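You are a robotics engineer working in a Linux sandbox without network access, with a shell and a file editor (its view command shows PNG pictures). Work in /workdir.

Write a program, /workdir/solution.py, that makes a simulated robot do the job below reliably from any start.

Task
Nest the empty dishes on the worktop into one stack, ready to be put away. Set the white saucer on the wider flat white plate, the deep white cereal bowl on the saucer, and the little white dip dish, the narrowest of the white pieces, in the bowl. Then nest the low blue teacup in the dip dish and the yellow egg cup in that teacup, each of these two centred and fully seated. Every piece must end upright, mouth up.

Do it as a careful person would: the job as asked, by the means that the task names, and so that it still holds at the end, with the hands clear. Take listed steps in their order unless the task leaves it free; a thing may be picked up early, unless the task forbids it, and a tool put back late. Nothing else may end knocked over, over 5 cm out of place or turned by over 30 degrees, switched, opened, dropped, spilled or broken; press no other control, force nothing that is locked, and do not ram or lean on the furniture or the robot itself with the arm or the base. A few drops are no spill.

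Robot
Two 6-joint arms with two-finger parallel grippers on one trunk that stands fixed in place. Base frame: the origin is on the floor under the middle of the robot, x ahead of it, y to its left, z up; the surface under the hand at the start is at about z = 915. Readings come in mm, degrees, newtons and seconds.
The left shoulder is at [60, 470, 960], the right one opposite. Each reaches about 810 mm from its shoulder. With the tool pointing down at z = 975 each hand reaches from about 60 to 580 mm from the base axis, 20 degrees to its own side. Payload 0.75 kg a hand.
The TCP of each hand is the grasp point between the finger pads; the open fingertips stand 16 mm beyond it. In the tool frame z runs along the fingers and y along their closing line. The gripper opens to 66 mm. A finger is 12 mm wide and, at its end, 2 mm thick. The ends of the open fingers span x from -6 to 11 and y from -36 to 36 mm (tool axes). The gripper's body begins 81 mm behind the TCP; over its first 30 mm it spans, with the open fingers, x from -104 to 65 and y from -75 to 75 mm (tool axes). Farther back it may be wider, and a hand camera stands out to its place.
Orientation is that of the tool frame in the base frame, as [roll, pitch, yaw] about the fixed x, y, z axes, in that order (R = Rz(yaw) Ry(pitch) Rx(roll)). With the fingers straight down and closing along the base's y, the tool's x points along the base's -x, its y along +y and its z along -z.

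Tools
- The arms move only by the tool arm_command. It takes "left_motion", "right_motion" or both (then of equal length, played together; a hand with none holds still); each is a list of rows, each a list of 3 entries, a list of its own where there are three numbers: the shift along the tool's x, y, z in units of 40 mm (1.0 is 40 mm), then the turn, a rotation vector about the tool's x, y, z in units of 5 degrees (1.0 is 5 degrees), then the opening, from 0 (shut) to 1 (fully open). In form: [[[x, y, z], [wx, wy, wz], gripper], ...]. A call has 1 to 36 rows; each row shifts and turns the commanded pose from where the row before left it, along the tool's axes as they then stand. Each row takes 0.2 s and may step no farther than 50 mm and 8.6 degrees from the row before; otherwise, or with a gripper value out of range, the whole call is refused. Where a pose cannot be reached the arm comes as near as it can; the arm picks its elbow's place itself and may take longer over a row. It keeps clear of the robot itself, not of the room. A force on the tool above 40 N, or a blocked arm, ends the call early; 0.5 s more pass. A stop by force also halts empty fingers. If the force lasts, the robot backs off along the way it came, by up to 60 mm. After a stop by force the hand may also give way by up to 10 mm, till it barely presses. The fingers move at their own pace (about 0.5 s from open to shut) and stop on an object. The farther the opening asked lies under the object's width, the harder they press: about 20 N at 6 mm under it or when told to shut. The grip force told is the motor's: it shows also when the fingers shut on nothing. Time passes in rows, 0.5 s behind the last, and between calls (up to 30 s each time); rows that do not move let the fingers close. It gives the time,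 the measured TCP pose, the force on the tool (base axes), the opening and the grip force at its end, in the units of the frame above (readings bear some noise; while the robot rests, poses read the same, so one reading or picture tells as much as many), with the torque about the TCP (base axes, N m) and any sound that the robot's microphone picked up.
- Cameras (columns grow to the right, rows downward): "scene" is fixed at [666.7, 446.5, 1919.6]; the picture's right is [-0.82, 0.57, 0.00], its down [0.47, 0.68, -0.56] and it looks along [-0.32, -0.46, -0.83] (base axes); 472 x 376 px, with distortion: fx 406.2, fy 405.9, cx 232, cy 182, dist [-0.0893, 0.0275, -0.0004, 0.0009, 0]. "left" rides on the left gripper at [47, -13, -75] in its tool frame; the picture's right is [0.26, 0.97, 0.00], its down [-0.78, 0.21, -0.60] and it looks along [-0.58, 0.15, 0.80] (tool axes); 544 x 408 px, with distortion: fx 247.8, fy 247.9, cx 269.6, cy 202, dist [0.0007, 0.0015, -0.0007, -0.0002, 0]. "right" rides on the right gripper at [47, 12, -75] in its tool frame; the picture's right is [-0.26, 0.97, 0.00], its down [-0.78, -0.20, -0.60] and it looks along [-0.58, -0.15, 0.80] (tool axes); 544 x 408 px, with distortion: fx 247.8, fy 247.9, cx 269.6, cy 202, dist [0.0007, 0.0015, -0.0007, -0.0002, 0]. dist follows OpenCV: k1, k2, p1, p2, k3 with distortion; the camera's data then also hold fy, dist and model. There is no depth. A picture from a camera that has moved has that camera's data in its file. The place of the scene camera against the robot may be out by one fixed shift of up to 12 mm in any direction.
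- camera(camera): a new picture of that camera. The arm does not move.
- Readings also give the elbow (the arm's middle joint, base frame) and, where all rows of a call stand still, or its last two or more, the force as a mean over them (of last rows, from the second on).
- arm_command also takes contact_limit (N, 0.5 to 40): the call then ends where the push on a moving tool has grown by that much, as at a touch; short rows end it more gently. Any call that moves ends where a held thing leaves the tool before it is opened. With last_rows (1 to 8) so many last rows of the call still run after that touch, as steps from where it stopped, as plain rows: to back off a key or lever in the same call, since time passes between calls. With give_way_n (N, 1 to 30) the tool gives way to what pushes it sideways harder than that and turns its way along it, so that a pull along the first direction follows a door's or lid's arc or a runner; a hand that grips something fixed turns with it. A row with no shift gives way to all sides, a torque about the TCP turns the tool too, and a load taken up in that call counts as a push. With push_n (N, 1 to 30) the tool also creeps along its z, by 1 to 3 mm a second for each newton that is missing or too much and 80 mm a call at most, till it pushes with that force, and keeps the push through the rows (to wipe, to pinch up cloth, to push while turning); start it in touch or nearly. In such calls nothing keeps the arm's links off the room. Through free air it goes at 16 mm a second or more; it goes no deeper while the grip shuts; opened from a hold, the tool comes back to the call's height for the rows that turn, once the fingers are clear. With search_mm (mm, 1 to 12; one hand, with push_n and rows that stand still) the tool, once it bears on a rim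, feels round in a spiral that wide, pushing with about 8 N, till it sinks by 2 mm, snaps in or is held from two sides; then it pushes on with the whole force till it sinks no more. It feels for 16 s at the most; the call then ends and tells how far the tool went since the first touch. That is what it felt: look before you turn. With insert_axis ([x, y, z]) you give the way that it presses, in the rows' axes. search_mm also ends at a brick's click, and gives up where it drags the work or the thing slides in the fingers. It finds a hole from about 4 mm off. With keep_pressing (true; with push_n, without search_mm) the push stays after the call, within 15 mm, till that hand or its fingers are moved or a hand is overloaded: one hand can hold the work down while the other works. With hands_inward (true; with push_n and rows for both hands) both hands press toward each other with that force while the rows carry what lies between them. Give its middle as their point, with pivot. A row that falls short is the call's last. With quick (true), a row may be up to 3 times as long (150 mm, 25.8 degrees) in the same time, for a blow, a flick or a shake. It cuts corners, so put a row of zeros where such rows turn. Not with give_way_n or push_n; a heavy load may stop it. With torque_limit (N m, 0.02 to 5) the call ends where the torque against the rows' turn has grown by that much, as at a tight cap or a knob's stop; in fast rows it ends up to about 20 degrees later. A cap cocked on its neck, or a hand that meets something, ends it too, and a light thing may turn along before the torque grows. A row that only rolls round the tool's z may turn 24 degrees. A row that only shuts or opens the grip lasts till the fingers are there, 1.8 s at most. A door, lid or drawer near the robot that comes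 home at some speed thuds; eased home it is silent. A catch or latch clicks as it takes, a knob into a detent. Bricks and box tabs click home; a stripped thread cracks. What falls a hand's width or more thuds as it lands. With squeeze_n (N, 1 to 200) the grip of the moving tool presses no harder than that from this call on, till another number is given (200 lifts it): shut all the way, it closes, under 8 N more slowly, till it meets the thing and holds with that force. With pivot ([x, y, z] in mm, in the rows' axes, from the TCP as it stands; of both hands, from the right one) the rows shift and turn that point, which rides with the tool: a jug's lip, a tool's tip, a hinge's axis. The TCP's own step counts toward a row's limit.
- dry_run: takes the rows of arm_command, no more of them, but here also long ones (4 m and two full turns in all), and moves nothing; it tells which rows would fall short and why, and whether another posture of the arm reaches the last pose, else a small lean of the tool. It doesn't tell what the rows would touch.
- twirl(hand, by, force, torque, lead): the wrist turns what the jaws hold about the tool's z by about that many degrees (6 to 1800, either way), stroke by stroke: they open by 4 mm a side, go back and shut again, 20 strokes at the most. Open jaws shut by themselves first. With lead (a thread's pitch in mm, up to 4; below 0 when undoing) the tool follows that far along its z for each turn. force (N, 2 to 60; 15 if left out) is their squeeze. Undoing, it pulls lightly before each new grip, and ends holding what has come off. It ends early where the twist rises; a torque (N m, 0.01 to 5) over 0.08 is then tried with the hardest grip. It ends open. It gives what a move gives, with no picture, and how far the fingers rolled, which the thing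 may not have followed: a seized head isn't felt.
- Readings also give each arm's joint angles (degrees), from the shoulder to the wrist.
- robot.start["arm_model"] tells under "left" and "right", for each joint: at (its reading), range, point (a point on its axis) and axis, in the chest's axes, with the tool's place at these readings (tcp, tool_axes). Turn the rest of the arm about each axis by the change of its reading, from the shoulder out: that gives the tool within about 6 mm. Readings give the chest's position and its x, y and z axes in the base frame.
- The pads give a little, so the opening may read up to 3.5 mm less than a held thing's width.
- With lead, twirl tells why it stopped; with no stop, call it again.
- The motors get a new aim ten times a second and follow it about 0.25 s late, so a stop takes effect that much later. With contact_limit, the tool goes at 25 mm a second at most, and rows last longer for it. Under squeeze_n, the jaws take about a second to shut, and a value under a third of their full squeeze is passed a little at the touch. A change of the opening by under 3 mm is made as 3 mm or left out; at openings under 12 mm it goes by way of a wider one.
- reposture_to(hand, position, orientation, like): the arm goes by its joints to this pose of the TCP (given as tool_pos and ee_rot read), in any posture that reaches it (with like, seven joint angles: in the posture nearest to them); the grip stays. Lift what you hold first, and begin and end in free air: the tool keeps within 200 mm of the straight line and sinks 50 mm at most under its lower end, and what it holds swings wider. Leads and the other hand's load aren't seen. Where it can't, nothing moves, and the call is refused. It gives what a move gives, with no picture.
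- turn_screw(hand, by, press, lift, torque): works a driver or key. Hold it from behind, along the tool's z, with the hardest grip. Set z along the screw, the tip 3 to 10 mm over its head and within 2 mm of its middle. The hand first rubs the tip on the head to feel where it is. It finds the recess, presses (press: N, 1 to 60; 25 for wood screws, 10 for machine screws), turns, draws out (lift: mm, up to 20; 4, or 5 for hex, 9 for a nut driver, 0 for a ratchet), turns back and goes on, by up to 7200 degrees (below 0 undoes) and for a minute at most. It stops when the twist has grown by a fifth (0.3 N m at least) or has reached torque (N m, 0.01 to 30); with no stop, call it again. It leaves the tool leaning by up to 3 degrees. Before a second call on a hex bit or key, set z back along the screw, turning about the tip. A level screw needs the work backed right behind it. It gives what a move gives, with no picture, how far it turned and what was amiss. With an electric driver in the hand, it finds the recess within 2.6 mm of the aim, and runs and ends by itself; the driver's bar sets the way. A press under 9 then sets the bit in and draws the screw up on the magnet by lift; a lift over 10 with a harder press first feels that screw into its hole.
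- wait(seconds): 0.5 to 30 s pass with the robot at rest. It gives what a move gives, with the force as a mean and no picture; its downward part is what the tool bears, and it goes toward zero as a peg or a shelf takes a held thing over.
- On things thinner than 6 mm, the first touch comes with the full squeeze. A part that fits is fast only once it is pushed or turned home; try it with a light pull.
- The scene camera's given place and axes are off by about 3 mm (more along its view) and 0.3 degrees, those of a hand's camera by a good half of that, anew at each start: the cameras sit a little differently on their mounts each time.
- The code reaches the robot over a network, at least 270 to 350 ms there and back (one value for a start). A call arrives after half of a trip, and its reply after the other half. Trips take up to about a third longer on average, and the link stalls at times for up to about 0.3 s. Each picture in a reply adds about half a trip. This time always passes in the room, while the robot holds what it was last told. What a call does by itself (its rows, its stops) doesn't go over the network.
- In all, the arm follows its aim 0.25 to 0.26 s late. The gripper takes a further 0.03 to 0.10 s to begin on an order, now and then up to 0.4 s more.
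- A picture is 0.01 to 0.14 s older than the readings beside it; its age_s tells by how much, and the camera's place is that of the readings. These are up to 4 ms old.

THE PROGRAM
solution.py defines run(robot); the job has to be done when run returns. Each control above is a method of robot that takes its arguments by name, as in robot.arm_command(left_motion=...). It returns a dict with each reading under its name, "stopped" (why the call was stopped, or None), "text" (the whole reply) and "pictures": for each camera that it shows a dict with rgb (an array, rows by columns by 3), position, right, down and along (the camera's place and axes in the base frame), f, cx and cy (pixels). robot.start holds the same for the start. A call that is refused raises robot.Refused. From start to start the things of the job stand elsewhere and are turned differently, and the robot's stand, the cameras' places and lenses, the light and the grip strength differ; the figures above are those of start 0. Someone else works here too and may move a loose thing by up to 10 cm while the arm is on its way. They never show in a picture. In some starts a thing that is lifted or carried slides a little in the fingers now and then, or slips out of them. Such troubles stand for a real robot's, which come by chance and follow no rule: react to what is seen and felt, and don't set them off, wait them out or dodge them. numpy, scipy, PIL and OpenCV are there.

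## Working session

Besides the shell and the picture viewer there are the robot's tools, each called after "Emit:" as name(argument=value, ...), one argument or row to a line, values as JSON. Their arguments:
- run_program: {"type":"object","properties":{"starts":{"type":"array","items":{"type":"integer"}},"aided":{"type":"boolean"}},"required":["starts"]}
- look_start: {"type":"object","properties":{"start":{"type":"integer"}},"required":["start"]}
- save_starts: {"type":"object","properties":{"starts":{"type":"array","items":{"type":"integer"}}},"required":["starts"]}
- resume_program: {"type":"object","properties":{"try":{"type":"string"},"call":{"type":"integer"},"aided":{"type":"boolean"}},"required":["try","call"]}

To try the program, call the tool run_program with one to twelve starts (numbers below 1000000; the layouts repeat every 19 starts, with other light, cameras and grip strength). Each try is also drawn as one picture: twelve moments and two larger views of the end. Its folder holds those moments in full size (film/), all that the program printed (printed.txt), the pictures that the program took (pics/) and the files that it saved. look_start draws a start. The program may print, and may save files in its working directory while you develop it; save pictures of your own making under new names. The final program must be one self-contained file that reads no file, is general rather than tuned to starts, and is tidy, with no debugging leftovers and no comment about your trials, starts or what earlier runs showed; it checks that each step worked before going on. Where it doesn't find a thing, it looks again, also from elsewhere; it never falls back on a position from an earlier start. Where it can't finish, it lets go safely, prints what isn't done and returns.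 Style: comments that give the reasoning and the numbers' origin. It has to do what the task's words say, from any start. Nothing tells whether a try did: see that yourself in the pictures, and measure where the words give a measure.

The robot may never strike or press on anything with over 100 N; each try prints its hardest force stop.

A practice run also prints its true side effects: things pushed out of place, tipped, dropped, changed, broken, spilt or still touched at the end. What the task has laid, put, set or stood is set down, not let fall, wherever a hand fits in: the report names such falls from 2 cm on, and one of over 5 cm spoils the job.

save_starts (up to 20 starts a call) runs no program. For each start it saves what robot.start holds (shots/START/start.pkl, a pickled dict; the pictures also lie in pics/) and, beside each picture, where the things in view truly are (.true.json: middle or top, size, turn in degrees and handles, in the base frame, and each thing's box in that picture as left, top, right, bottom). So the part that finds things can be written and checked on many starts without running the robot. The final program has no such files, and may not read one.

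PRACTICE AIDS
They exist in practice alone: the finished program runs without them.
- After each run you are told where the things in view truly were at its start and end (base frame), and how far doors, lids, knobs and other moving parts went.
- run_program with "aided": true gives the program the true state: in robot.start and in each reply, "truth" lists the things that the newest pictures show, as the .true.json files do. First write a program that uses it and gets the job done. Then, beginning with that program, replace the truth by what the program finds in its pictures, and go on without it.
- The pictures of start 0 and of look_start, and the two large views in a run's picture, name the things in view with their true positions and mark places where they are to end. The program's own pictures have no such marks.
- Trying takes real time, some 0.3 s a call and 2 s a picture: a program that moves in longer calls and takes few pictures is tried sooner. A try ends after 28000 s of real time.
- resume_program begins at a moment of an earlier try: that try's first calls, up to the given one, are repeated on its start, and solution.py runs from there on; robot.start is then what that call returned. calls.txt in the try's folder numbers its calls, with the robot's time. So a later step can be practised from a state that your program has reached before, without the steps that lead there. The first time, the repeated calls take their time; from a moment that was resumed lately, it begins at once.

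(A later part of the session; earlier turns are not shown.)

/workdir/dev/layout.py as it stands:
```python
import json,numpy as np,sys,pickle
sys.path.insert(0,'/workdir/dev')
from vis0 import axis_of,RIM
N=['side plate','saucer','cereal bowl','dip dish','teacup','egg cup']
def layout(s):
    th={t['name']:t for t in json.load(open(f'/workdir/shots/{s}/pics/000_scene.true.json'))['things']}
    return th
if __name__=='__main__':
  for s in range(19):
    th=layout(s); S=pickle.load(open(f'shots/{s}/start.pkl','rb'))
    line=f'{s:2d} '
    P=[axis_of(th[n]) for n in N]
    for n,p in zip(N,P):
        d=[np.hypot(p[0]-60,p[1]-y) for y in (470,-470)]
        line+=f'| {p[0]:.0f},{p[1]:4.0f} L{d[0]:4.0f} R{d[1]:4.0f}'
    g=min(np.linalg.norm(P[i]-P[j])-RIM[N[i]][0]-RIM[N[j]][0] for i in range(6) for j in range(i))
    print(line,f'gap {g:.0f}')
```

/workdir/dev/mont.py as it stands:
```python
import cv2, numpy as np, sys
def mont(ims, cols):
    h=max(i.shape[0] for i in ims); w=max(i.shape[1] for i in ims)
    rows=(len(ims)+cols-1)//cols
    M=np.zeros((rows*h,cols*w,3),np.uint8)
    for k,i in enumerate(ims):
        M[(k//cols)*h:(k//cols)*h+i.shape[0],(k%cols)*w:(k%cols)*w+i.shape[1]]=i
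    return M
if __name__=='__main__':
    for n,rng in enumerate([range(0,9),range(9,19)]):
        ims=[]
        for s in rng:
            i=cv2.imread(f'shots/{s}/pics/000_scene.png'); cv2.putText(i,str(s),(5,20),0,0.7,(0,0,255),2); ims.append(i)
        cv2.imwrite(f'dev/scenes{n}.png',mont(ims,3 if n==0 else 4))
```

```bash
cd /workdir && cat src/e_job.py dev/block_dev.py dev/build.sh dev/load.py
```

```text
# ---------------------------------------------------------------- the job

SURE = 0.5  # right dishes match from 0.6 up in a hand's picture, wrong ones up to 0.4


def rating(dishes):
    """How well a picture bears out a group of dishes; each counts by how much of it is in sight."""
    return sum(d.match * d.seen for d in dishes) / max(sum(d.seen for d in dishes), 0.4)


def moved_to(dishes, spot):
    return [d.stepped((spot - dishes[0].foot) * FLAT) for d in dishes]


class Job:
    def __init__(self, robot):
        self.robot = robot
        self.arms = [Arm(robot, side) for side in ("left", "right")]
        self.top = Worktop(self.arms)

    def note(self, view, found):
        pass

    def mark(self, arm, *what):
        pass

    # ------------------------------------------------------------ moving

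    def travel(self, arm, goal):
        """Take a hand and its load to a pose, with the other arm out of the way."""
        if goal is not arm.rest:
            self.park(other for other in self.arms if other is not arm)
        way = arm.level_way(goal) if arm.load else arm.bent_way(goal)
        arm.glide([*self.top.clear_way(arm, way), goal])

    def park(self, arms):
        for arm in arms:
            if length(arm.pose[:3, 3] - arm.rest[:3, 3]) > 40:
                self.travel(arm, arm.rest)

    # ------------------------------------------------------------ finding

    def look(self, arm, dishes, halves, scale=1.0):
        """Fit dishes that stand together to a new hand picture, searching ever wider; None if they are not in it."""
        view, slack, pivot = arm.picture(scale), (6, 2.5), arm.pose[:3, 3]
        for half in halves:
            shifts = view.search(dishes, half, half, (-8, 0, 8) if half < 60 else (0,), count=3)
            fits = [view.fit(dishes, slack, pivot, shift) for shift in shifts]
            camera, found = max(fits, key=lambda fit: rating(fit[1]))
            # The dishes of a stack slide easily on one another, so each is also sought by itself.
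            for i in reversed(range(len(dishes) * (len(dishes) > 1))):
                given, view.pose = view.pose, camera
                fits = [view.fit([*found[:i], found[i].stepped(shift), *found[i + 1:]], slack, pivot, widest=3)
                        for shift in view.search([found[i]], 20, 20, company=found, count=2) if length(shift) > 1.5]
                view.pose = given
                camera, found = max([(camera, found), *fits], key=lambda fit: rating(fit[1]))
            if rating(found) > SURE and self.top.has_room_for(found):
                arm.correct(view, camera)
                if found[-1].shape.handle:
                    self.top.handle = view.handle_bearing(found[-1])
                self.note(view, found)
                return found
        self.note(view, found)
        return None

    def examine(self, dishes, arm=None, distance=220, halves=(45, 140), swing_round=0):
        """Go and look at dishes where they are thought to be, with this arm or else the handier one."""
        views = [(*self.top.vantage(a, dishes[-1].top, distance, swing_round), a) for a in ([arm] if arm else self.arms)]
        _, pose, arm = min(views, key=lambda view: view[0])
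        if pose is None:
            return None
        self.travel(arm, pose)
        return self.look(arm, dishes, halves)

    def scene(self):
        self.park(self.arms)
        return View(self.robot.camera(camera="scene")["pictures"]["scene"])

    def guesses(self, view, dishes):
        """Where on the whole top the scene camera may show these dishes, likeliest first."""
        dishes = moved_to(dishes, MIDDLE)
        fits = [view.fit(dishes, (6, 0.2), view.eye, shift, widest=3)[1]
                for shift in view.search(dishes, HALF_DEPTH, HALF_WIDTH, count=6)]
        return sorted(filter(self.top.has_room_for, fits), key=lambda found: -sum(d.score for d in found))

    def search(self, dishes):
        """Find dishes afresh: by the scene camera's guesses, then by going over the top with the hands."""
        for guess in self.guesses(self.scene(), dishes)[:3]:
            found = self.examine(guess, distance=300)
            if found:
                return found
        for spot in sorted(MIDDLE + grid(100, 750, 240) - [40, 0, 0], key=lambda spot: spot[1]):
            found = self.examine(moved_to(dishes, spot), distance=400, halves=(260,))
            if found:
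                return found
        raise Lost(f"the {dishes[-1].shape.name} is nowhere to be seen")

    def find(self, dishes, arm=None, distance=220):
        """Look closely at dishes where they were last seen; failing that from elsewhere, then everywhere."""
        found = self.examine(dishes, arm, distance)
        if not found:
            found = self.examine(dishes, None, 340, swing_round=35) or self.search(dishes)
            self.top.record(found)
            found = self.examine(found, arm, distance)
        if not found:
            raise Setback(f"the {dishes[-1].shape.name} does not show clearly")
        self.top.record(found)
        return found

    def survey(self):
        """Find all the dishes before anything is carried among them."""
        view = self.scene()
        # The cups go first: their colour makes them sure, and the dip dish has the teacup's rim.
        for shape in (TEACUP, EGG_CUP, PLATE, BOWL, SAUCER, DIP_DISH):
            for guess in self.guesses(view, [Dish(shape, MIDDLE)])[:1]:
                self.top.record(guess, sure=False)
        for shape in sorted(ORDER, key=lambda shape: -self.top.group(shape)[0].foot[1]):
            self.find(self.top.group(shape), distance=280)

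    # ------------------------------------------------------------ handling

    def pick(self, hold, shape, bearing):
        arm, grip, group = hold.arm, shape.grip, self.top.group(shape)
        pose, way_out = group[-1].pinch(bearing, hold.pitch, hold.side)
        self.travel(arm, shifted(pose, way_out * STANDOFF))
        arm.reach(shifted(pose, way_out * STANDOFF), within=4, tries=2)
        handle = self.top.handle
        found = self.look(arm, group, (20,), 0.7)
        self.top.handle = handle
        if not found:
            raise Setback(f"the {shape.name} is not where it was")
        self.top.record(found)
        pose, way_out = found[-1].pinch(bearing, hold.pitch, hold.side)
        arm.opening = grip.approach
        arm.reach(shifted(pose, way_out * 32), within=1.5)
        arm.reach(shifted(pose, way_out * 8), within=2, tries=1)
        self.mark(arm, "near", arm.reach(pose))
        arm.open_to(0)
        self.mark(arm, "shut")
        dish = self.top.loose.pop(shape).moved(inverse(arm.pose))
        arm.load = dish.moved(turned_about(TIPS, turn(Y_AXIS * -hold.pitch) @ X_AXIS * -grip.sag * hold.side))
        arm.reach(shifted(pose, UP * (HEADROOM + found[-1].foot[2] - arm.load.moved(pose).lowest)), within=5, tries=2, step=5)
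        self.check_load(arm, arm.picture(0.5))

    def check_load(self, arm, view):
        pose = arm.pose
        slides = np.array([[0, y, z] for y, z in product(range(-4, 5), range(-2, 9, 2))])
        guesses = []
        for swivel in product(range(-12, 13, 3), range(-12, 13, 4), [0]):
            guess = arm.load.moved(pose @ turned_about(TIPS, swivel))
            evidence = view.scan([guess], slides @ pose[:3, :3].T, []) - 0.002 * (length(np.array(swivel)) + length(slides))
            guesses.append((evidence.max(), guess.stepped(pose[:3, :3] @ slides[evidence.argmax()])))
        guesses = [arm.load.moved(pose)] + [guess for _, guess in sorted(guesses, key=lambda g: -g[0])[:3]]
        fits = [view.fit([], (0.1, 0.1), pose[:3, 3], held=[guess.gripped(pose)], widest=4)[1][0] for guess in guesses]
        best = max(fits, key=lambda dish: dish.score)
        if best.score < fits[0].score + 0.1:
            best = fits[0]
        self.note(view, [best])
        if best.shape.colour != WHITE or best is not fits[0]:
            arm.load = best.moved(inverse(pose))

    def sight(self, arm, half):
        view, pose = arm.picture(0.5), arm.pose
        self.check_load(arm, view)
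        load = replace(arm.load.moved(pose), doubt=ON_TABLE)
        fits = [view.fit(self.top.stack, (3, 1), pose[:3, 3], shift, held=[load], widest=4)
                for shift in view.search(self.top.stack, half, half, (-4, 0, 4), company=[load], count=3)]
        camera, found = max(fits, key=lambda fit: rating(fit[1][:-1]))
        arm.correct(view, camera)
        self.note(view, found)
        self.top.stack = moved_to(self.top.stack, found[0].foot)

    def poised(self, hold, bearing, seat):
        """The tool pose at which the load, as it sits in the fingers, is let go on a seat."""
        arm, shape = hold.arm, hold.arm.load.shape
        pose = Dish(shape, seat).pinch(bearing, hold.pitch, hold.side)[0]
        load = arm.load.moved(pose)
        level = turned_about(apply(pose, TIPS), swing(load.axis, UP))
        # A hanging dish is levelled by its seat, and its standing edge then slides outward.
        lift = (UP - 0.45 * turn(UP * bearing) @ X_AXIS * bool(shape.grip.sag)) * shape.grip.lift
        return shifted(pose if shape.grip.sag else level @ pose, seat - apply(level, load.foot) + lift)

    def put(self, hold, spot=None):
        arm, shape, top = hold.arm, hold.arm.load.shape, self.top
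        bearing = top.to_put(hold, shape, spot)[1]

        def over(height):
            """The pose that has the load's lowest point at least this high over its seat."""
            seat = top.seat if spot is None else spot
            pose = self.poised(hold, bearing, seat)
            return shifted(pose, UP * max(seat[2] + height - arm.load.moved(pose).lowest, 0)) if height else pose

        if spot is None:
            rim = max(d.top[2] for d in top.stack) - top.seat[2]
            self.travel(arm, over(rim + HEADROOM))
            arm.reach(over(rim + 20), within=5, tries=2)
            self.sight(arm, 25)
            for height in sorted({rim + 6, min(rim + 6, 20), 6}, reverse=True):
                self.mark(arm, "to", round(height), arm.reach(over(height), within=1.5))
                self.sight(arm, 4)
        else:
            self.travel(arm, over(HEADROOM))
            self.check_load(arm, arm.picture(0.5))
            arm.reach(over(8), within=2)
        self.mark(arm, "seat", arm.reach(over(0), within=1.5, tries=2, step=3))
        arm.load = None
        arm.open_to(shape.grip.release, 2)
        self.mark(arm, "open")
        way_out = Dish(shape, MIDDLE).pinch(bearing, hold.pitch, hold.side)[1]
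        arm.reach(shifted(arm.pose, way_out * STANDOFF), within=8, tries=2, step=5)
        self.mark(arm, "out")
        arm.opening = FULL_OPENING
        top.loose[shape] = Dish(shape, top.seat, doubt=ASKEW) if spot is None else Dish(shape, spot)

    def nest(self, shape):
        top = self.top
        dish = top.loose[shape]
        spot = None
        cost, hold, bearing = top.plan(dish)
        if hold is None:
            spot, hold, bearing = top.relay(dish, self.scene())
        self.mark(hold.arm, "plan", shape.name, hold.arm.side, hold.pitch, hold.side, bearing, spot)
        if spot is None:
            self.find(top.stack, hold.arm, 240)
        self.find(top.group(shape), hold.arm)
        self.pick(hold, shape, top.to_pick(hold, top.loose[shape])[1])
        self.put(hold, spot)
        self.find(top.group(shape), hold.arm)
        if spot is None:
            dish = top.loose.pop(shape)
            top.stack.append(Dish(shape, FLAT * dish.top + UP * top.seat[2], doubt=IN_STACK))

    def recover(self):
        for arm in self.arms:
            if arm.load:
                raise Lost("holding")
            arm.opening = FULL_OPENING

    def work(self):
        self.survey()
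        setbacks = 0
        while len(self.top.stack) < len(ORDER):
            try:
                self.nest(ORDER[len(self.top.stack)])
            except Setback as setback:
                print("Trying again:", setback)
                setbacks += 1
                if setbacks > 5:
                    raise Lost("too many")
                self.recover()
        self.park(self.arms)


def run(robot):
    Job(robot).work()


# ======== development only
import pickle,sys,time,traceback
NAME={'plate':'side plate','bowl':'cereal bowl'}
np.set_printoptions(precision=1,suppress=True,linewidth=200)
def axis_of(t):
    c=np.array(t['centre'][:2]+[t.get('foot_top_z',[0])[0]],float)
    if t['name']=='teacup':
        a=np.radians(t['yaw']); c[:2]-=13*np.array([np.cos(a),np.sin(a)])
    return c
class Spy:
    def __init__(s,robot): s.r=robot; s.start=robot.start; s.truth={}; s.n=0; s.log=[]; s.last=robot.start; s.take(robot.start); s.f=open('trace.txt','w')
    def take(s,rep):
        for t in rep.get('truth',[]) or []: s.truth[t['name']]=t
    def p(s,*a): print(*a,file=s.f,flush=True)
    def __getattr__(s,name):
        def call(**k):
            rep=getattr(s.r,name)(**k); s.n+=1; s.take(rep)
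            if 'left_tool_pos' in rep: s.last=rep
            if rep.get('stopped'): s.p('   STOP',s.n,rep['text'][:400].replace('\n',' '))
            if 'sound' in rep.get('text','').lower() or 'thud' in rep.get('text',''): s.p('   SOUND',s.n,[l for l in rep['text'].split('\n') if 'sound' in l.lower() or 'thud' in l])
            return rep
        return call
    def t(s,sh): return s.truth.get(NAME.get(sh.name,sh.name))
    def ts(s,sh):
        t=s.t(sh); return f"{axis_of(t)} t{t.get('tilt')} z{t.get('foot_top_z',[0,0])[1]:.0f}" if t else '?'
def pack(d): return dict(name=d.shape.name,foot=d.foot,axis=d.axis,doubt=d.doubt,match=d.match,seen=d.seen)
def note(self,view,found):
    R=self.robot; im=view.picture['rgb'][:,:,::-1].copy()
    for d in found:
        pts=view.edges(d,found,6*view.scale)[0]
        for u in (view.project(pts)+.5)/view.scale-.5: cv2.circle(im,tuple(np.rint(u).astype(int).tolist()),1,(0,0,255) if d is found[-1] else (0,160,0),-1)
    cv2.imwrite(f'fit{R.n:03d}_{found[-1].shape.name[:3]}.jpg',im)
    a=[a for a in self.arms if length(a.pose[:3,3]-view.eye)<120]
    R.log.append(dict(n=R.n,pic=view.picture,pose=view.pose,found=[pack(d) for d in found],truth=dict(R.truth),side=a[0].side if a else None,tool=a[0].pose if a else None,held=bool(a and a[0].load),fn=sys._getframe(1).f_code.co_name,scale=view.scale))
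    d=found[-1]; s=f"  {R.n} {sys._getframe(1).f_code.co_name[:5]} {d.shape.name[:3]} "+' '.join(f'{x.match:.2f}/{x.seen:.2f}' for x in found)+f" est {d.foot} t{d.tilt:.1f} true {R.ts(d.shape)}"
    if len(found)>1: s+=f" rel {((d.foot+d.top)/2-found[-2].foot)}"
    if len(found)>1 and R.t(d.shape): s+=f" true {(axis_of(R.t(d.shape))-axis_of(R.t(found[-2].shape)))[:2]}"
    R.p(s)
Job.note=note
def mark(self,a,*what):
    R=self.robot; sh=ORDER[min(len(self.top.stack),5)]
    R.p('  ',R.n,*what,'w',R.last[a.side+'_grip_width'],'F',R.last[a.side+'_ft_force'],'true',R.ts(sh))
Job.mark=mark
_follow=Arm.follow
JL=[]
def follow(self,poses):
    E=self.error
    try: _follow(self,poses)
    finally:
        JL.append(dict(n=self.robot.n,side=self.side,cmd=self.joints(self.command@E),q=self.joints(self.reading@E),load=self.load.shape.name if self.load else None,rows=len(poses),dp=self.command[:3,3]-self.reading[:3,3]))
Arm.follow=follow
_run=run
def run(robot):
    R=Spy(robot); t0=time.time()
    import builtins
    globals()['print']=lambda *a,**k:(builtins.print(*a,**k), None if 'file' in k else builtins.print('##',R.n,*a,file=R.f,flush=True))
    try: _run(R)
    except BaseException:
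        R.p(traceback.format_exc()); raise
    finally:
        R.p('calls',R.n,'real',round(time.time()-t0),'cpu',round(time.process_time()))
        pickle.dump(R.log,open('log.pkl','wb')); pickle.dump(JL,open('joints.pkl','wb'))
#!/bin/bash
# build.sh [devblock...]
cd /workdir
cat src/a_model.py src/b_vision.py src/c_arm.py src/d_plan.py src/e_job.py "$@" > solution.py
python3 -m py_compile solution.py && wc -l solution.py
import sys,pickle,time; sys.path.insert(0,'/workdir/dev')
exec(''.join(open(f'/workdir/src/{n}.py').read() for n in ('a_model','b_vision','c_arm','d_plan','e_job')))
from layout import layout,N,axis_of
from mont import mont
np.set_printoptions(precision=1,suppress=True,linewidth=200)
class R: pass
def start(s):
    r=R(); r.start=pickle.load(open(f'/workdir/shots/{s}/start.pkl','rb')); return r
```

Emit:
run_program(
  starts=[18,13,10],
  aided=true,
)

```text
start 18: the program crashed; ended at 65 s after 34 calls; force stops 0; side effects: saucer was let fall 3 cm into its place; picture: runs/011_start18/film.png
truly, at the start (base frame, mm): saucer middle [287.0, 715.0, 925.0], turned 153.0 degrees; side plate middle [373.0, 362.0, 925.0], turned -107.0 degrees; cereal bowl middle [306.0, 68.0, 949.0], turned -52.0 degrees; dip dish middle [531.0, 85.0, 930.0], turned 100.0 degrees; teacup middle [521.0, 648.0, 946.0], turned 36.0 degrees; egg cup middle [634.0, 278.0, 946.0], turned 130.0 degrees; ice cube tray middle [540.0, -520.0, 931.0], turned -88.0 degrees; blue dish cloth middle [566.0, -286.0, 919.0], its own corners [[584.0, -289.0, 917.0], [485.0, -355.0, 919.0], [631.0, -343.0, 916.0], [623.0, -198.0, 918.0]], 73% lying open; teaspoon middle [655.0, -530.0, 922.0], turned -80.0 degrees
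truly, at the end (base frame, mm): saucer middle [327.0, 645.0, 925.0], turned 156.0 degrees; side plate middle [373.0, 362.0, 925.0], turned -107.0 degrees; cereal bowl middle [306.0, 68.0, 949.0], turned -52.0 degrees; dip dish middle [531.0, 85.0, 930.0], turned 100.0 degrees; teacup middle [521.0, 648.0, 946.0], turned 36.0 degrees; egg cup middle [634.0, 278.0, 946.0], turned 130.0 degrees; ice cube tray middle [540.0, -520.0, 931.0], turned -88.0 degrees; blue dish cloth middle [566.0, -286.0, 919.0], its own corners [[584.0, -289.0, 917.0], [485.0, -355.0, 919.0], [631.0, -343.0, 916.0], [623.0, -198.0, 918.0]], 73% lying open
truly, parts that move: kettle switch turns from 0 (shut) to 14 (open) degrees: 0 at the start, 0 to 0 on the way, 0 at the end; spray bottle trigger turns from 0 (shut) to 20 (open) degrees: -0 at the start, -0 to -0 on the way, -0 at the end; kettle lid turns from 0 (shut) to 82 (open) degrees: -0 at the start, -0 to -0 on the way, -0 at the end; top drawer slides from 0 (shut) to 575 (open) mm: 0 at the start, 0 to 0 on the way, 0 at the end
Trying again: stopped in row 8 (left hand): the held thing left the tool; the commanded pose is now the measured one
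Traceback (most recent call last):
  File "solution.py", line 1128, in work
    self.nest(ORDER[len(self.top.stack)])
    ~~~~~~~~~^^^^^^^^^^^^^^^^^^^^^^^^^^^^
  File "solution.py", line 1111, in nest
    self.put(hold, spot)
    ~~~~~~~~^^^^^^^^^^^^
  File "solution.py", line 1079, in put
    self.travel(arm, over(rim + HEADROOM))
    ~~~~~~~~~~~^^^^^^^^^^^^^^^^^^^^^^^^^^^
  File "solution.py", line 918, in travel
    arm.glide([*self.top.clear_way(arm, way), goal])
    ~~~~~~~~~^^^^^^^^^^^^^^^^^^^^^^^^^^^^^^^^^^^^^^^
  File "solution.py", line 671, in glide
    self.follow([self.led(pose) for pose in poses[first:first + count]])
    ~~~~~~~~~~~^^^^^^^^^^^^^^^^^^^^^^^^^^^^^^^^^^^^^^^^^^^^^^^^^^^^^^^^^
  File "solution.py", line 1189, in follow
    try: _follow(self,poses)
         ~~~~~~~^^^^^^^^^^^^
  File "solution.py", line 651, in follow
    raise Setback(self.reply["stopped"])
<run_path>.Setback: stopped in row 8 (left hand): the held thing left the tool; the commanded pose is now the measured one

During handling of the above exception, another exception occurred:

Traceback (most recent call last):
  File "solution.py", line 1198, in run
    try: _run(R)
         ~~~~^^^
  File "solution.py", line 1139, in run
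    Job(robot).work()
    ~~~~~~~~~~~~~~~^^
  File "solution.py", line 1134, in work
    self.recover()
    ~~~~~~~~~~~~^^
  File "solution.py", line 1120, in recover
    raise Lost("holding")
<run_path>.Lost: holding

start 13: the program crashed; ended at 358 s after 144 calls; force stops 4, the hardest at 47 N; side effects: side plate was pushed out of place; saucer is still touched; saucer was dropped, not set down; saucer was let fall 5 cm into its place; picture: runs/011_start13/film.png
truly, at the start (base frame, mm): saucer middle [273.0, 283.0, 925.0], turned -94.0 degrees; side plate middle [352.0, 55.0, 925.0], turned -2.0 degrees; cereal bowl middle [346.0, -208.0, 949.0], turned -76.0 degrees; dip dish middle [547.0, -148.0, 930.0], turned 48.0 degrees; teacup middle [497.0, 262.0, 946.0], turned 172.0 degrees; egg cup middle [537.0, 47.0, 946.0], turned 107.0 degrees
truly, at the end (base frame, mm): saucer middle [149.0, 301.0, 853.0], turned -48.0 degrees; side plate middle [280.0, 24.0, 925.0], turned -51.0 degrees; cereal bowl middle [346.0, -208.0, 949.0], turned -76.0 degrees; dip dish middle [547.0, -148.0, 930.0], turned 48.0 degrees; teacup middle [497.0, 262.0, 946.0], turned 172.0 degrees; egg cup middle [537.0, 47.0, 946.0], turned 107.0 degrees
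truly, parts that move: kettle switch turns from 0 (shut) to 14 (open) degrees: 0 at the start, 0 to 0 on the way, 0 at the end; left base cupboard door turns from 0 (shut) to 108 (open) degrees: 0 at the start, 0 to 0 on the way, 0 at the end
eft hand): the force on the tool passed its limit at 40 N (the readings are from after the stop); the commanded pose is now the measured one
Trying again: the plate does not show clearly
Trying again: the saucer does not show clearly
Trying again: stopped in row 20 (right hand): the force on the tool passed its limit at 47 N (the readings are from after the stop); the commanded pose is now the measured one
Trying again: stopped in row 5 (right hand): the force on the tool passed its limit at 40 N (the readings are from after the stop); the commanded pose is now the measured one
Trying again: stopped in row 5 (right hand): the force on the tool passed its limit at 40 N (the readings are from after the stop); the commanded pose is now the measured one
Traceback (most recent call last):
  File "solution.py", line 1128, in work
    self.nest(ORDER[len(self.top.stack)])
    ~~~~~~~~~^^^^^^^^^^^^^^^^^^^^^^^^^^^^
  File "solution.py", line 1108, in nest
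    self.find(top.stack, hold.arm, 240)
    ~~~~~~~~~^^^^^^^^^^^^^^^^^^^^^^^^^^
  File "solution.py", line 984, in find
    found = self.examine(dishes, arm, distance)
  File "solution.py", line 956, in examine
    self.travel(arm, pose)
    ~~~~~~~~~~~^^^^^^^^^^^
  File "solution.py", line 918, in travel
    arm.glide([*self.top.clear_way(arm, way), goal])
    ~~~~~~~~~^^^^^^^^^^^^^^^^^^^^^^^^^^^^^^^^^^^^^^^
  File "solution.py", line 671, in glide
    self.follow([self.led(pose) for pose in poses[first:first + count]])
    ~~~~~~~~~~~^^^^^^^^^^^^^^^^^^^^^^^^^^^^^^^^^^^^^^^^^^^^^^^^^^^^^^^^^
  File "solution.py", line 1189, in follow
    try: _follow(self,poses)
         ~~~~~~~^^^^^^^^^^^^
  File "solution.py", line 651, in follow
    raise Setback(self.reply["stopped"])
<run_path>.Setback: stopped in row 5 (right hand): the force on the tool passed its limit at 40 N (the readings are from after the stop); the commanded pose is now the measured one

During handling of the above exception, another exception occurred:

Traceback (most recent call last):
  File "solution.py", line 1198, in run
    try: _run(R)
         ~~~~^^^
  File "solution.py", line 1139, in run
    Job(robot).work()
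    ~~~~~~~~~~~~~~~^^
  File "solution.py", line 1133, in work
    raise Lost("too many")
<run_path>.Lost: too many

start 10: the program ran to its end; ended at 397 s after 236 calls; force stops 0; side effects: none; picture: runs/011_start10/film.png
truly, at the start (base frame, mm): saucer middle [297.0, 235.0, 925.0], turned 43.0 degrees; side plate middle [358.0, -91.0, 925.0], turned 73.0 degrees; cereal bowl middle [339.0, -372.0, 949.0], turned 79.0 degrees; dip dish middle [524.0, -287.0, 930.0], turned 139.0 degrees; teacup middle [472.0, 153.0, 946.0], turned -99.0 degrees; egg cup middle [652.0, -301.0, 946.0], turned 163.0 degrees; dish brush middle [530.0, 530.0, 935.0], turned 88.0 degrees
truly, at the end (base frame, mm): saucer middle [367.0, -101.0, 931.0], turned 73.0 degrees; side plate middle [364.0, -97.0, 925.0], turned 70.0 degrees; cereal bowl middle [374.0, -74.0, 967.0], turned 118.0 degrees; dip dish middle [377.0, -76.0, 955.0], turned -170.0 degrees; teacup middle [372.0, -89.0, 980.0], turned -142.0 degrees; egg cup middle [381.0, -82.0, 988.0], turned -170.0 degrees
truly, parts that move: top drawer slides from 0 (shut) to 575 (open) mm: 0 at the start, 0 to 0 on the way, 0 at the end; kettle switch turns from 0 (shut) to 14 (open) degrees: 0 at the start, 0 to 0 on the way, 0 at the end; spray bottle trigger turns from 0 (shut) to 20 (open) degrees: -0 at the start, -0 to -0 on the way, -0 at the end; kettle lid turns from 0 (shut) to 82 (open) degrees: -0 at the start, -0 to -0 on the way, -0 at the end
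Trying again: the teacup is not where it was
```

```bash
cd /workdir && cat runs/011_start10/trace.txt | cut -c1-220; echo; cat runs/011_start18/trace.txt | cut -c1-260 | head -40
```

```text
  5 look sau 0.95/0.97 est [287.6 227.4 915. ] t0.0 true [297. 235. 915.] t0 z935
  7 look tea 0.66/1.00 est [462.3 164.5 915. ] t0.0 true [474.  165.8 915. ] t0 z977
  10 look pla 0.97/0.84 est [348.1 -91.2 915. ] t0.0 true [358. -91. 915.] t0 z935
  12 look dip 0.81/1.00 est [ 517.9 -279.6  915. ] t0.0 true [ 524. -287.  915.] t0 z945
  14 look egg 0.85/1.00 est [ 654.6 -304.4  915. ] t0.0 true [ 652. -301.  915.] t0 z977
  16 look bow 0.79/0.88 est [ 332.3 -364.7  915. ] t0.0 true [ 339. -372.  915.] t0 z983
   16 plan saucer right 0 -1 270 None w 66.0 F [11.5, 4.7, 9.7] true [297. 235. 915.] t0 z935
  18 look pla 0.95/0.78 est [351.6 -91.2 915. ] t0.0 true [358. -91. 915.] t0 z935
  20 look sau 0.69/0.85 est [298.7 232.8 915. ] t0.0 true [297. 235. 915.] t0 z935
  23 look sau 0.53/0.45 est [306.1 235.2 915. ] t0.0 true [297. 235. 915.] t0 z935
   30 near [-0.2 -0.7  0.4] w 28.0 F [-10.5, -18.5, -0.5] true [297. 235. 915.] t0 z935
   31 shut w 3.5 F [-9.8, -19.8, 0.3] true [297. 239. 910.] t4 z944
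  34 check sau 0.66/0.49 est [304.1 233.4 936.8] t19.4 true [298. 234. 903.] t21 z999
  39 check sau 0.85/0.50 est [357.2 -98.3 965. ] t19.0 true [ 352. -104.  921.] t23 z1021
  39 sight sau 0.97/0.43 0.66/0.50 est [357.  -99.5 964.2] t18.1 true [ 352. -104.  921.] t23 z1021 rel [ -7.3 -11.1  58.7] true [ -6. -13.]
   43 to 20 [-0.9 -0.  -0.3] w 1.2 F [-14.9, -4.9, -4.4] true [364. -98. 910.] t22 z1009
  44 check sau 0.92/0.42 est [369.1 -92.9 952.2] t18.8 true [364. -98. 910.] t22 z1009
  44 sight sau 0.99/0.33 0.80/0.41 est [368.4 -94.1 951.7] t18.0 true [364. -98. 910.] t22 z1009 rel [ 5.2 -4.7 46.2] true [ 6. -7.]
   46 to 6 [-0.6  0.5  1. ] w 1.2 F [5.2, 0.5, 5.0] true [ 363. -100.  895.] t23 z994
  47 check sau 0.79/0.38 est [367.3 -95.6 936.4] t18.5 true [ 362. -100.  894.] t23 z994
  47 sight sau 0.79/0.39 0.79/0.38 est [367.8 -96.4 932.6] t19.3 true [ 362. -100.  894.] t23 z994 rel [ 4.  -4.5 27. ] true [ 4. -9.]
   49 seat [-0.3 -1.1 -0.2] w 3.4 F [5.0, 2.2, 8.8] true [359. -94. 917.] t3 z949
   51 open w 17.2 F [3.7, 1.1, 6.0] true [359. -95. 920.] t1 z945
   52 out w 17.8 F [-17.1, -4.3, -3.2] true [ 365. -100.  921.] t0 z941
  54 look sau 0.81/0.79 0.95/0.88 est [ 361.9 -100.6  922.4] t1.9 true [ 365. -100.  921.] t0 z941 rel [ 1.5 -3.6 17.4] true [ 1. -3.]
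   54 plan bowl right 0 -1 240 None w 65.8 F [1.4, 0.0, -9.0] true [ 339. -372.  915.] t0 z983
  56 look sau 0.87/0.81 0.95/0.98 est [ 363.8 -102.7  921.1] t0.1 true [ 365. -100.  921.] t0 z941 rel [ 1.4 -3.5 16.1] true [ 1. -3.]
  58 look bow 0.73/0.94 est [ 335.  -371.3  915. ] t0.0 true [ 339. -372.  915.] t0 z983
  60 look bow 0.76/0.50 est [ 335.2 -369.5  915. ] t0.0 true [ 339. -372.  915.] t0 z983
   65 near [-0.2  0.2  0.7] w 33.7 F [-0.7, -1.4, 7.4] true [ 339. -372.  915.] t0 z983
   66 shut w 9.6 F [-0.7, -1.7, 6.4] true [ 330. -365.  913.] t3 z989
  69 check bow 0.36/0.25 est [ 333.3 -368.6  944.9] t1.8 true [ 332. -368.  942.] t2 z1016
  74 check bow 0.50/0.26 est [ 359.  -101.1  961.8] t1.3 true [359. -96. 958.] t3 z1033
  74 sight bow 0.85/0.58 0.00/0.00 0.28/0.27 est [ 364.2 -102.1  960.8] t0.2 true [359. -96. 958.] t3 z1033 rel [-18.  -37.5  73.8] true [-6.  4.]
   79 to 20 [-0.  -1.   3.2] w 9.7 F [9.5, 11.0, 1.5] true [377. -57. 941.] t3 z1016
  80 check bow 0.36/0.29 est [379.8 -63.2 944.3] t1.0 true [376. -57. 941.] t3 z1016
  80 sight bow 0.06/0.30 0.56/0.48 0.30/0.28 est [382.1 -63.8 943.7] t0.2 true [376. -57. 941.] t3 z1016 rel [ 0.3  3.3 56.7] true [11. 43.]
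   81 to 6 [ 1.1  0.2 -0.4] w 9.6 F [12.2, 11.0, 2.7] true [375. -60. 931.] t3 z1007
  82 check bow 0.55/0.26 est [381.5 -67.7 931.4] t5.7 true [375. -60. 931.] t3 z1007
  82 sight bow 0.09/0.31 0.54/0.79 0.53/0.26 est [381.7 -67.6 931.2] t5.9 true [375. -60. 931.] t3 z1007 rel [-1.7 -3.7 44.1] true [10. 39.]
   84 seat [ 0.4 -0.2 -1.9] w 9.6 F [-16.5, -11.0, -6.8] true [376. -57. 925.] t5 z1009
   86 open w 31.7 F [-8.9, -8.1, -2.5] true [371. -66. 912.] t13 z1024
   88 out w 31.7 F [1.8, 3.5, -8.1] true [371. -66. 912.] t13 z1024
  90 look bow 0.65/0.89 0.97/1.00 0.63/0.97 est [376.4 -61.9 927.3] t14.5 true [371. -66. 912.] t13 z1024 rel [ 8.  33.2 39.1] true [ 5. 34.]
   90 plan dip dish right -12 -1 270 None w 65.8 F [-14.7, -20.9, -17.1] true [ 524. -287.  915.] t0 z945
  92 look bow 0.62/1.00 0.97/1.00 0.38/0.93 est [363.8 -78.  927.2] t0.1 true [371. -66. 912.] t13 z1024 rel [ 5.6 27.  40. ] true [ 5. 34.]
  94 look dip 0.83/1.00 est [ 520.4 -288.9  915. ] t0.0 true [ 524. -287.  915.] t0 z945
  97 look dip 0.81/0.68 est [ 521.5 -292.9  915. ] t0.0 true [ 524. -287.  915.] t0 z945
   108 near [-0.3 -0.1  1.2] w 27.7 F [3.2, 0.8, 4.7] true [ 524. -287.  915.] t0 z945
   109 shut w 4.3 F [-3.6, -0.4, 4.1] true [ 516. -287.  913.] t3 z949
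  112 check dip 0.48/0.54 est [ 518.7 -297.2  944.1] t10.7 true [ 517. -289.  934.] t10 z984
  116 check dip 0.53/0.53 est [ 362.8  -75.  1018.3] t10.1 true [ 359.  -67. 1008.] t10 z1058
  116 sight dip 0.00/0.00 0.51/0.24 0.72/0.28 0.31/0.57 est [ 364.1  -74.2 1020.3] t8.5 true [ 359.  -67. 1008.] t10 z1058 rel [ -5.9   7.9 108. ] true [-12.  -1.]
   119 to 66 [0.2 0.5 1. ] w 2.8 F [-12.8, -12.8, -10.3] true [363. -73. 992.] t10 z1042
  120 check dip 0.43/0.54 est [ 367.1  -79.9 1003.4] t9.3 true [363. -73. 992.] t10 z1042
  120 sight dip 0.00/0.00 0.47/0.25 0.63/0.29 0.38/0.57 est [ 367.6  -79.9 1005.3] t8.7 true [363. -73. 992.] t10 z1042 rel [-2.5  2.3 93. ] true [-8. -7.]
   125 to 20 [ 0.9 -0.3  1.3] w 2.8 F [-8.2, -8.6, -3.2] true [362. -72. 944.] t10 z994
  126 check dip 0.42/0.55 est [366.7 -78.9 957.2] t9.0 true [362. -72. 944.] t10 z994
  126 sight dip 0.00/0.00 0.43/0.24 0.44/0.30 0.38/0.58 est [367.1 -79.  959.6] t8.7 true [362. -72. 944.] t10 z994 rel [-3.4  1.6 47.4] true [-9. -6.]
   130 to 6 [ 0.2  1.1 -1. ] w 3.1 F [1.8, -1.2, 7.9] true [363. -71. 937.] t7 z979
  131 check dip 0.58/0.51 est [365.8 -76.5 946.3] t8.4 true [363. -71. 937.] t7 z979
  131 sight dip 0.00/0.00 0.22/0.25 0.25/0.26 0.57/0.52 est [366.  -75.9 945.5] t7.8 true [363. -71. 937.] t7 z979 rel [-5.1  3.3 33.3] true [-3. -9.]
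   133 seat [ 1.1  0.8 -1.7] w 4.2 F [-9.9, -11.7, 4.0] true [363. -73. 937.] t5 z977
   135 open w 15.6 F [-3.5, -4.2, 3.0] true [365. -72. 934.] t10 z979
   137 out w 15.6 F [-0.6, -1.2, -9.9] true [366. -73. 934.] t10 z979
  139 look dip 0.00/0.00 0.92/0.92 0.55/0.66 0.94/0.81 est [362.9 -76.8 939.5] t7.2 true [366. -73. 934.] t10 z979 rel [-14.6 -16.2  27.2] true [-5. -5.]
   139 plan teacup left -36 1 105 None w 66.0 F [0.4, 0.1, -0.7] true [474.  165.8 915. ] t0 z977
  142 look dip 0.10/0.82 0.94/1.00 0.41/0.79 0.65/0.84 est [360.2 -73.3 935.1] t0.1 true [366. -73. 934.] t10 z979 rel [-5.2  4.9 22.9] true [-5. -5.]
  144 look tea 0.72/0.85 est [465.9 165.3 915. ] t0.0 true [474.  165.8 915. ] t0 z977
  148 look tea 0.47/0.35 est [460.7 171.4 915. ] t0.0 true [474.  165.8 915. ] t0 z977
## 148 Trying again: the teacup is not where it was
   148 plan teacup left -36 1 105 None w 66.0 F [-5.2, 3.2, -1.6] true [474.  165.8 915. ] t0 z977
  150 look dip 0.86/0.81 0.94/0.93 0.41/0.83 0.58/0.90 est [361.  -71.3 935.1] t0.2 true [366. -73. 934.] t10 z979 rel [-5.2  5.3 22.9] true [-5. -5.]
  152 look tea 0.72/0.84 est [465.2 166.6 915. ] t0.0 true [474.  165.8 915. ] t0 z977
  156 look tea 0.77/0.36 est [469.6 173.1 915. ] t0.0 true [474.  165.8 915. ] t0 z977
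   160 near [-0.4  0.5  0.4] w 30.0 F [2.6, -1.7, 6.7] true [474.  165.8 915. ] t0 z977
   161 shut w 4.8 F [0.9, -1.4, 5.6] true [471.9 165.7 911. ] t6 z987
  164 check tea 0.76/0.48 est [472.9 174.7 942.5] t2.7 true [475.5 169.8 940. ] t6 z1011
  168 check tea 0.81/0.51 est [ 364.9  -74.2 1012.9] t1.5 true [ 363.4  -75.2 1008. ] t2 z1074
  168 sight tea 0.00/0.00 0.00/0.00 0.60/0.30 0.04/0.17 0.81/0.51 est [ 364.7  -74.1 1012.7] t1.3 true [ 363.4  -75.2 1008. ] t2 z1074 rel [-22.5  -6.7 108.6] true [-2.6 -2.2]
   170 to 58 [-0.1  0.6  0.1] w 4.2 F [-14.9, 24.9, -12.8] true [386.4 -69.2 997. ] t1 z1061
  171 check tea 0.80/0.52 est [ 387.2  -67.6 1001.3] t0.4 true [386.4 -69.2 997. ] t1 z1061
  171 sight tea 0.00/0.00 0.00/0.00 0.62/0.23 0.06/0.05 0.80/0.52 est [ 386.9  -67.5 1000.6] t0.2 true [386.4 -69.2 997. ] t1 z1061 rel [-2.4  3.1 96.5] true [20.4  3.8]
   173 to 20 [ 0.5  0.8 -0.7] w 4.2 F [0.9, -5.3, 6.1] true [386.5 -74.4 960. ] t1 z1024
  174 check tea 0.84/0.36 est [388.5 -71.  964.3] t0.1 true [386.5 -74.4 960. ] t1 z1024
  174 sight tea 0.16/0.06 0.00/0.00 0.36/0.18 0.00/0.00 0.84/0.36 est [388.4 -71.  964.6] t0.1 true [386.5 -74.4 960. ] t1 z1024 rel [-1.3  0.  60.5] true [11.5 -1.4]
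   179 to 6 [-0.3 -0.9 -1.8] w 4.1 F [0.6, -0.9, 11.3] true [389.  -75.6 945. ] t6 z1022
  180 check tea 0.78/0.38 est [388.7 -68.8 954.5] t3.8 true [389.  -75.6 945. ] t6 z1022
  180 sight tea 0.27/0.05 0.00/0.00 0.53/0.20 0.06/0.02 0.78/0.38 est [388.5 -68.8 953.9] t4.0 true [389.  -75.6 945. ] t6 z1022 rel [-0.9 -4.2 49.8] true [ 9.  -1.6]
   182 seat [ 2.8  1.3 -6.8] w 4.4 F [-7.3, 7.0, 7.1] true [387.  -73.6 945. ] t5 z1019
   184 open w 24.4 F [4.5, -6.6, 3.3] true [391.  -67.6 941. ] t9 z1025
   186 out w 24.5 F [-1.5, 1.1, -0.2] true [386.1 -71.8 946. ] t4 z1017
  188 look tea 0.88/0.90 0.93/0.95 0.49/0.74 0.55/0.50 0.64/0.66 est [385.7 -91.9 947.6] t3.0 true [382.2 -81.  942. ] t6 z1018 rel [ 10.7 -10.5  43.2] true [ 5.2 -5. ]
   188 plan egg cup right -36 1 105 None w 65.6 F [1.1, -0.8, -0.4] true [ 652. -301.  915.] t0 z977
  191 look tea 0.94/0.95 0.99/1.00 0.58/0.86 0.77/1.00 0.53/0.70 est [376.4 -91.  943.4] t0.0 true [382.2 -81.  942. ] t6 z1018 rel [-29.1 -29.9  39.2] true [ 5.2 -5. ]
  193 look egg 0.75/0.83 est [ 657.5 -303.8  915. ] t0.0 true [ 652. -301.  915.] t0 z977
  195 look egg 0.79/0.54 est [ 651.7 -308.7  915. ] t0.0 true [ 652. -301.  915.] t0 z977
   206 near [-0.3  0.2  1.6] w 65.6 F [-14.1, -2.5, -0.4] true [ 652. -301.  915.] t0 z977
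   207 shut w 46.9 F [-15.3, -2.9, 0.0] true [ 652. -300.  915.] t1 z978
  210 check egg 0.76/0.74 est [ 650.  -309.5  932.1] t3.9 true [ 651. -300.  933.] t2 z997
  215 check egg 0.33/0.82 est [ 378.6  -82.2 1019. ] t8.3 true [ 371.  -81. 1017.] t7 z1085
  215 sight egg 0.00/0.00 0.00/0.00 0.59/0.28 0.00/0.00 0.18/0.32 0.32/0.82 est [ 378.5  -81.7 1016.5] t8.7 true [ 371.  -81. 1017.] t7 z1085 rel [-11.3   2.  103.6] true [-11.2  -0. ]
   217 to 61 [ 0.4  0.3 -0.7] w 48.2 F [-10.1, -15.0, -9.8] true [ 383.  -83. 1016.] t2 z1080
  218 check egg 0.67/0.72 est [ 385.4  -91.8 1011.9] t2.8 true [ 383.  -83. 1016.] t2 z1080
  218 sight egg 0.00/0.00 0.00/0.00 0.62/0.26 0.00/0.00 0.59/0.16 0.65/0.74 est [ 385.3  -91.4 1011.5] t2.5 true [ 383.  -83. 1016.] t2 z1080 rel [ 0.1 -0.5 99. ] true [ 0.8 -2. ]
   223 to 20 [-0.1  2.2  2. ] w 48.2 F [5.6, 5.4, -5.6] true [382. -84. 973.] t2 z1037
  224 check egg 0.65/0.54 est [384.2 -92.8 969.3] t1.5 true [383. -85. 974.] t2 z1038
  224 sight egg 0.00/0.00 0.00/0.00 0.68/0.23 0.00/0.00 0.30/0.27 0.64/0.67 est [384.6 -93.7 965.8] t1.6 true [383. -85. 974.] t2 z1038 rel [ 1.9 -3.8 53.3] true [ 0.8 -4. ]
   226 to 6 [-0.7  0.7 -0.9] w 48.2 F [13.1, 14.8, 2.5] true [380. -81. 964.] t3 z1030
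  227 check egg 0.50/0.63 est [383.3 -89.7 957.5] t0.0 true [380. -81. 964.] t3 z1030
  227 sight egg 0.00/0.00 0.00/0.00 0.67/0.22 0.00/0.00 0.24/0.34 0.60/0.68 est [383.4 -90.4 957.7] t0.6 true [380. -81. 964.] t3 z1030 rel [-1.6  0.4 45. ] true [-2.2 -0. ]
   229 seat [ 1.  -0.3 -1.1] w 48.2 F [10.3, 12.4, 1.8] true [380. -80. 959.] t4 z1025
   231 open w 56.2 F [-1.2, -3.2, -3.3] true [381. -82. 954.] t6 z1021
   233 out w 56.2 F [-0.4, -0.3, -10.4] true [381. -82. 954.] t6 z1021
  235 look egg 0.91/0.73 0.90/1.00 0.55/0.92 0.72/1.00 0.47/0.65 0.57/0.59 est [373.8 -86.1 950.7] t4.8 true [381. -82. 954.] t6 z1021 rel [ 1.   1.  38.1] true [-1.2 -1. ]
calls 236 real 930 cpu 44

  5 look sau 0.86/0.90 est [282.6 720.1 915. ] t0.0 true [287. 715. 915.] t0 z935
  7 look tea 0.59/1.00 est [492.  642.7 915. ] t0.0 true [510.5 640.4 915. ] t0 z977
  9 look pla 0.91/0.82 est [375.8 360.6 915. ] t0.0 true [373. 362. 915.] t0 z935
  11 look egg 0.77/1.00 est [652.1 264.7 915. ] t0.0 true [634. 278. 915.] t0 z977
  13 look dip 0.85/1.00 est [530.6  82.3 915. ] t0.0 true [531.  85. 915.] t0 z945
  15 look bow 0.63/0.99 est [310.1  65.5 915. ] t0.0 true [306.  68. 915.] t0 z983
   15 plan saucer left 0 1 195 None w 66.0 F [8.8, -16.7, 10.0] true [287. 715. 915.] t0 z935
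  17 look pla 0.93/0.81 est [374.8 361.7 915. ] t0.0 true [373. 362. 915.] t0 z935
  19 look sau 0.82/0.86 est [284.2 719.4 915. ] t0.0 true [287. 715. 915.] t0 z935
  21 look sau 0.54/0.46 est [284.5 706.  915. ] t0.0 true [287. 715. 915.] t0 z935
   29 near [0.7 1.3 2.1] w 27.9 F [-0.8, -0.4, -6.1] true [287. 715. 915.] t0 z935
   30 shut w 4.0 F [-3.2, 3.1, 1.5] true [289. 715. 913.] t2 z939
  33 check sau 0.56/0.49 est [276.4 705.1 953. ] t19.3 true [283. 713. 910.] t23 z1010
   STOP 34 clock: 65.0 left_tool_pos: [264.5, 576.7, 1012.8] left_ee_rot: [-134.3, 0.8, -106.9] left_ft_force: [1.1, 0.7, 0.7] left_moment: [-0.04, 0.09, -0.06] left_grip_width: 0.0 left_grip_force: 17.4 left_joint angles: [-65.4, -35.6, 0.0, 142.3, 47.9, 72.5
## 34 Trying again: stopped in row 8 (left hand): the held thing left the tool; the commanded pose is now the measured one
Traceback (most recent call last):
  File "solution.py", line 1128, in work
    self.nest(ORDER[len(self.top.stack)])
    ~~~~~~~~~^^^^^^^^^^^^^^^^^^^^^^^^^^^^
  File "solution.py", line 1111, in nest
    self.put(hold, spot)
    ~~~~~~~~^^^^^^^^^^^^
  File "solution.py", line 1079, in put
    self.travel(arm, over(rim + HEADROOM))
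    ~~~~~~~~~~~^^^^^^^^^^^^^^^^^^^^^^^^^^^
  File "solution.py", line 918, in travel
    arm.glide([*self.top.clear_way(arm, way), goal])
    ~~~~~~~~~^^^^^^^^^^^^^^^^^^^^^^^^^^^^^^^^^^^^^^^
  File "solution.py", line 671, in glide
    self.follow([self.led(pose) for pose in poses[first:first + count]])
    ~~~~~~~~~~~^^^^^^^^^^^^^^^^^^^^^^^^^^^^^^^^^^^^^^^^^^^^^^^^^^^^^^^^^
  File "solution.py", line 1189, in follow
    try: _follow(self,poses)
         ~~~~~~~^^^^^^^^^^^^
  File "solution.py", line 651, in follow
    raise Setback(self.reply["stopped"])
<run_path>.Setback: stopped in row 8 (left hand): the held thing left the tool; the commanded pose is now the measured one

During handling of the above exception, another exception occurred:
```

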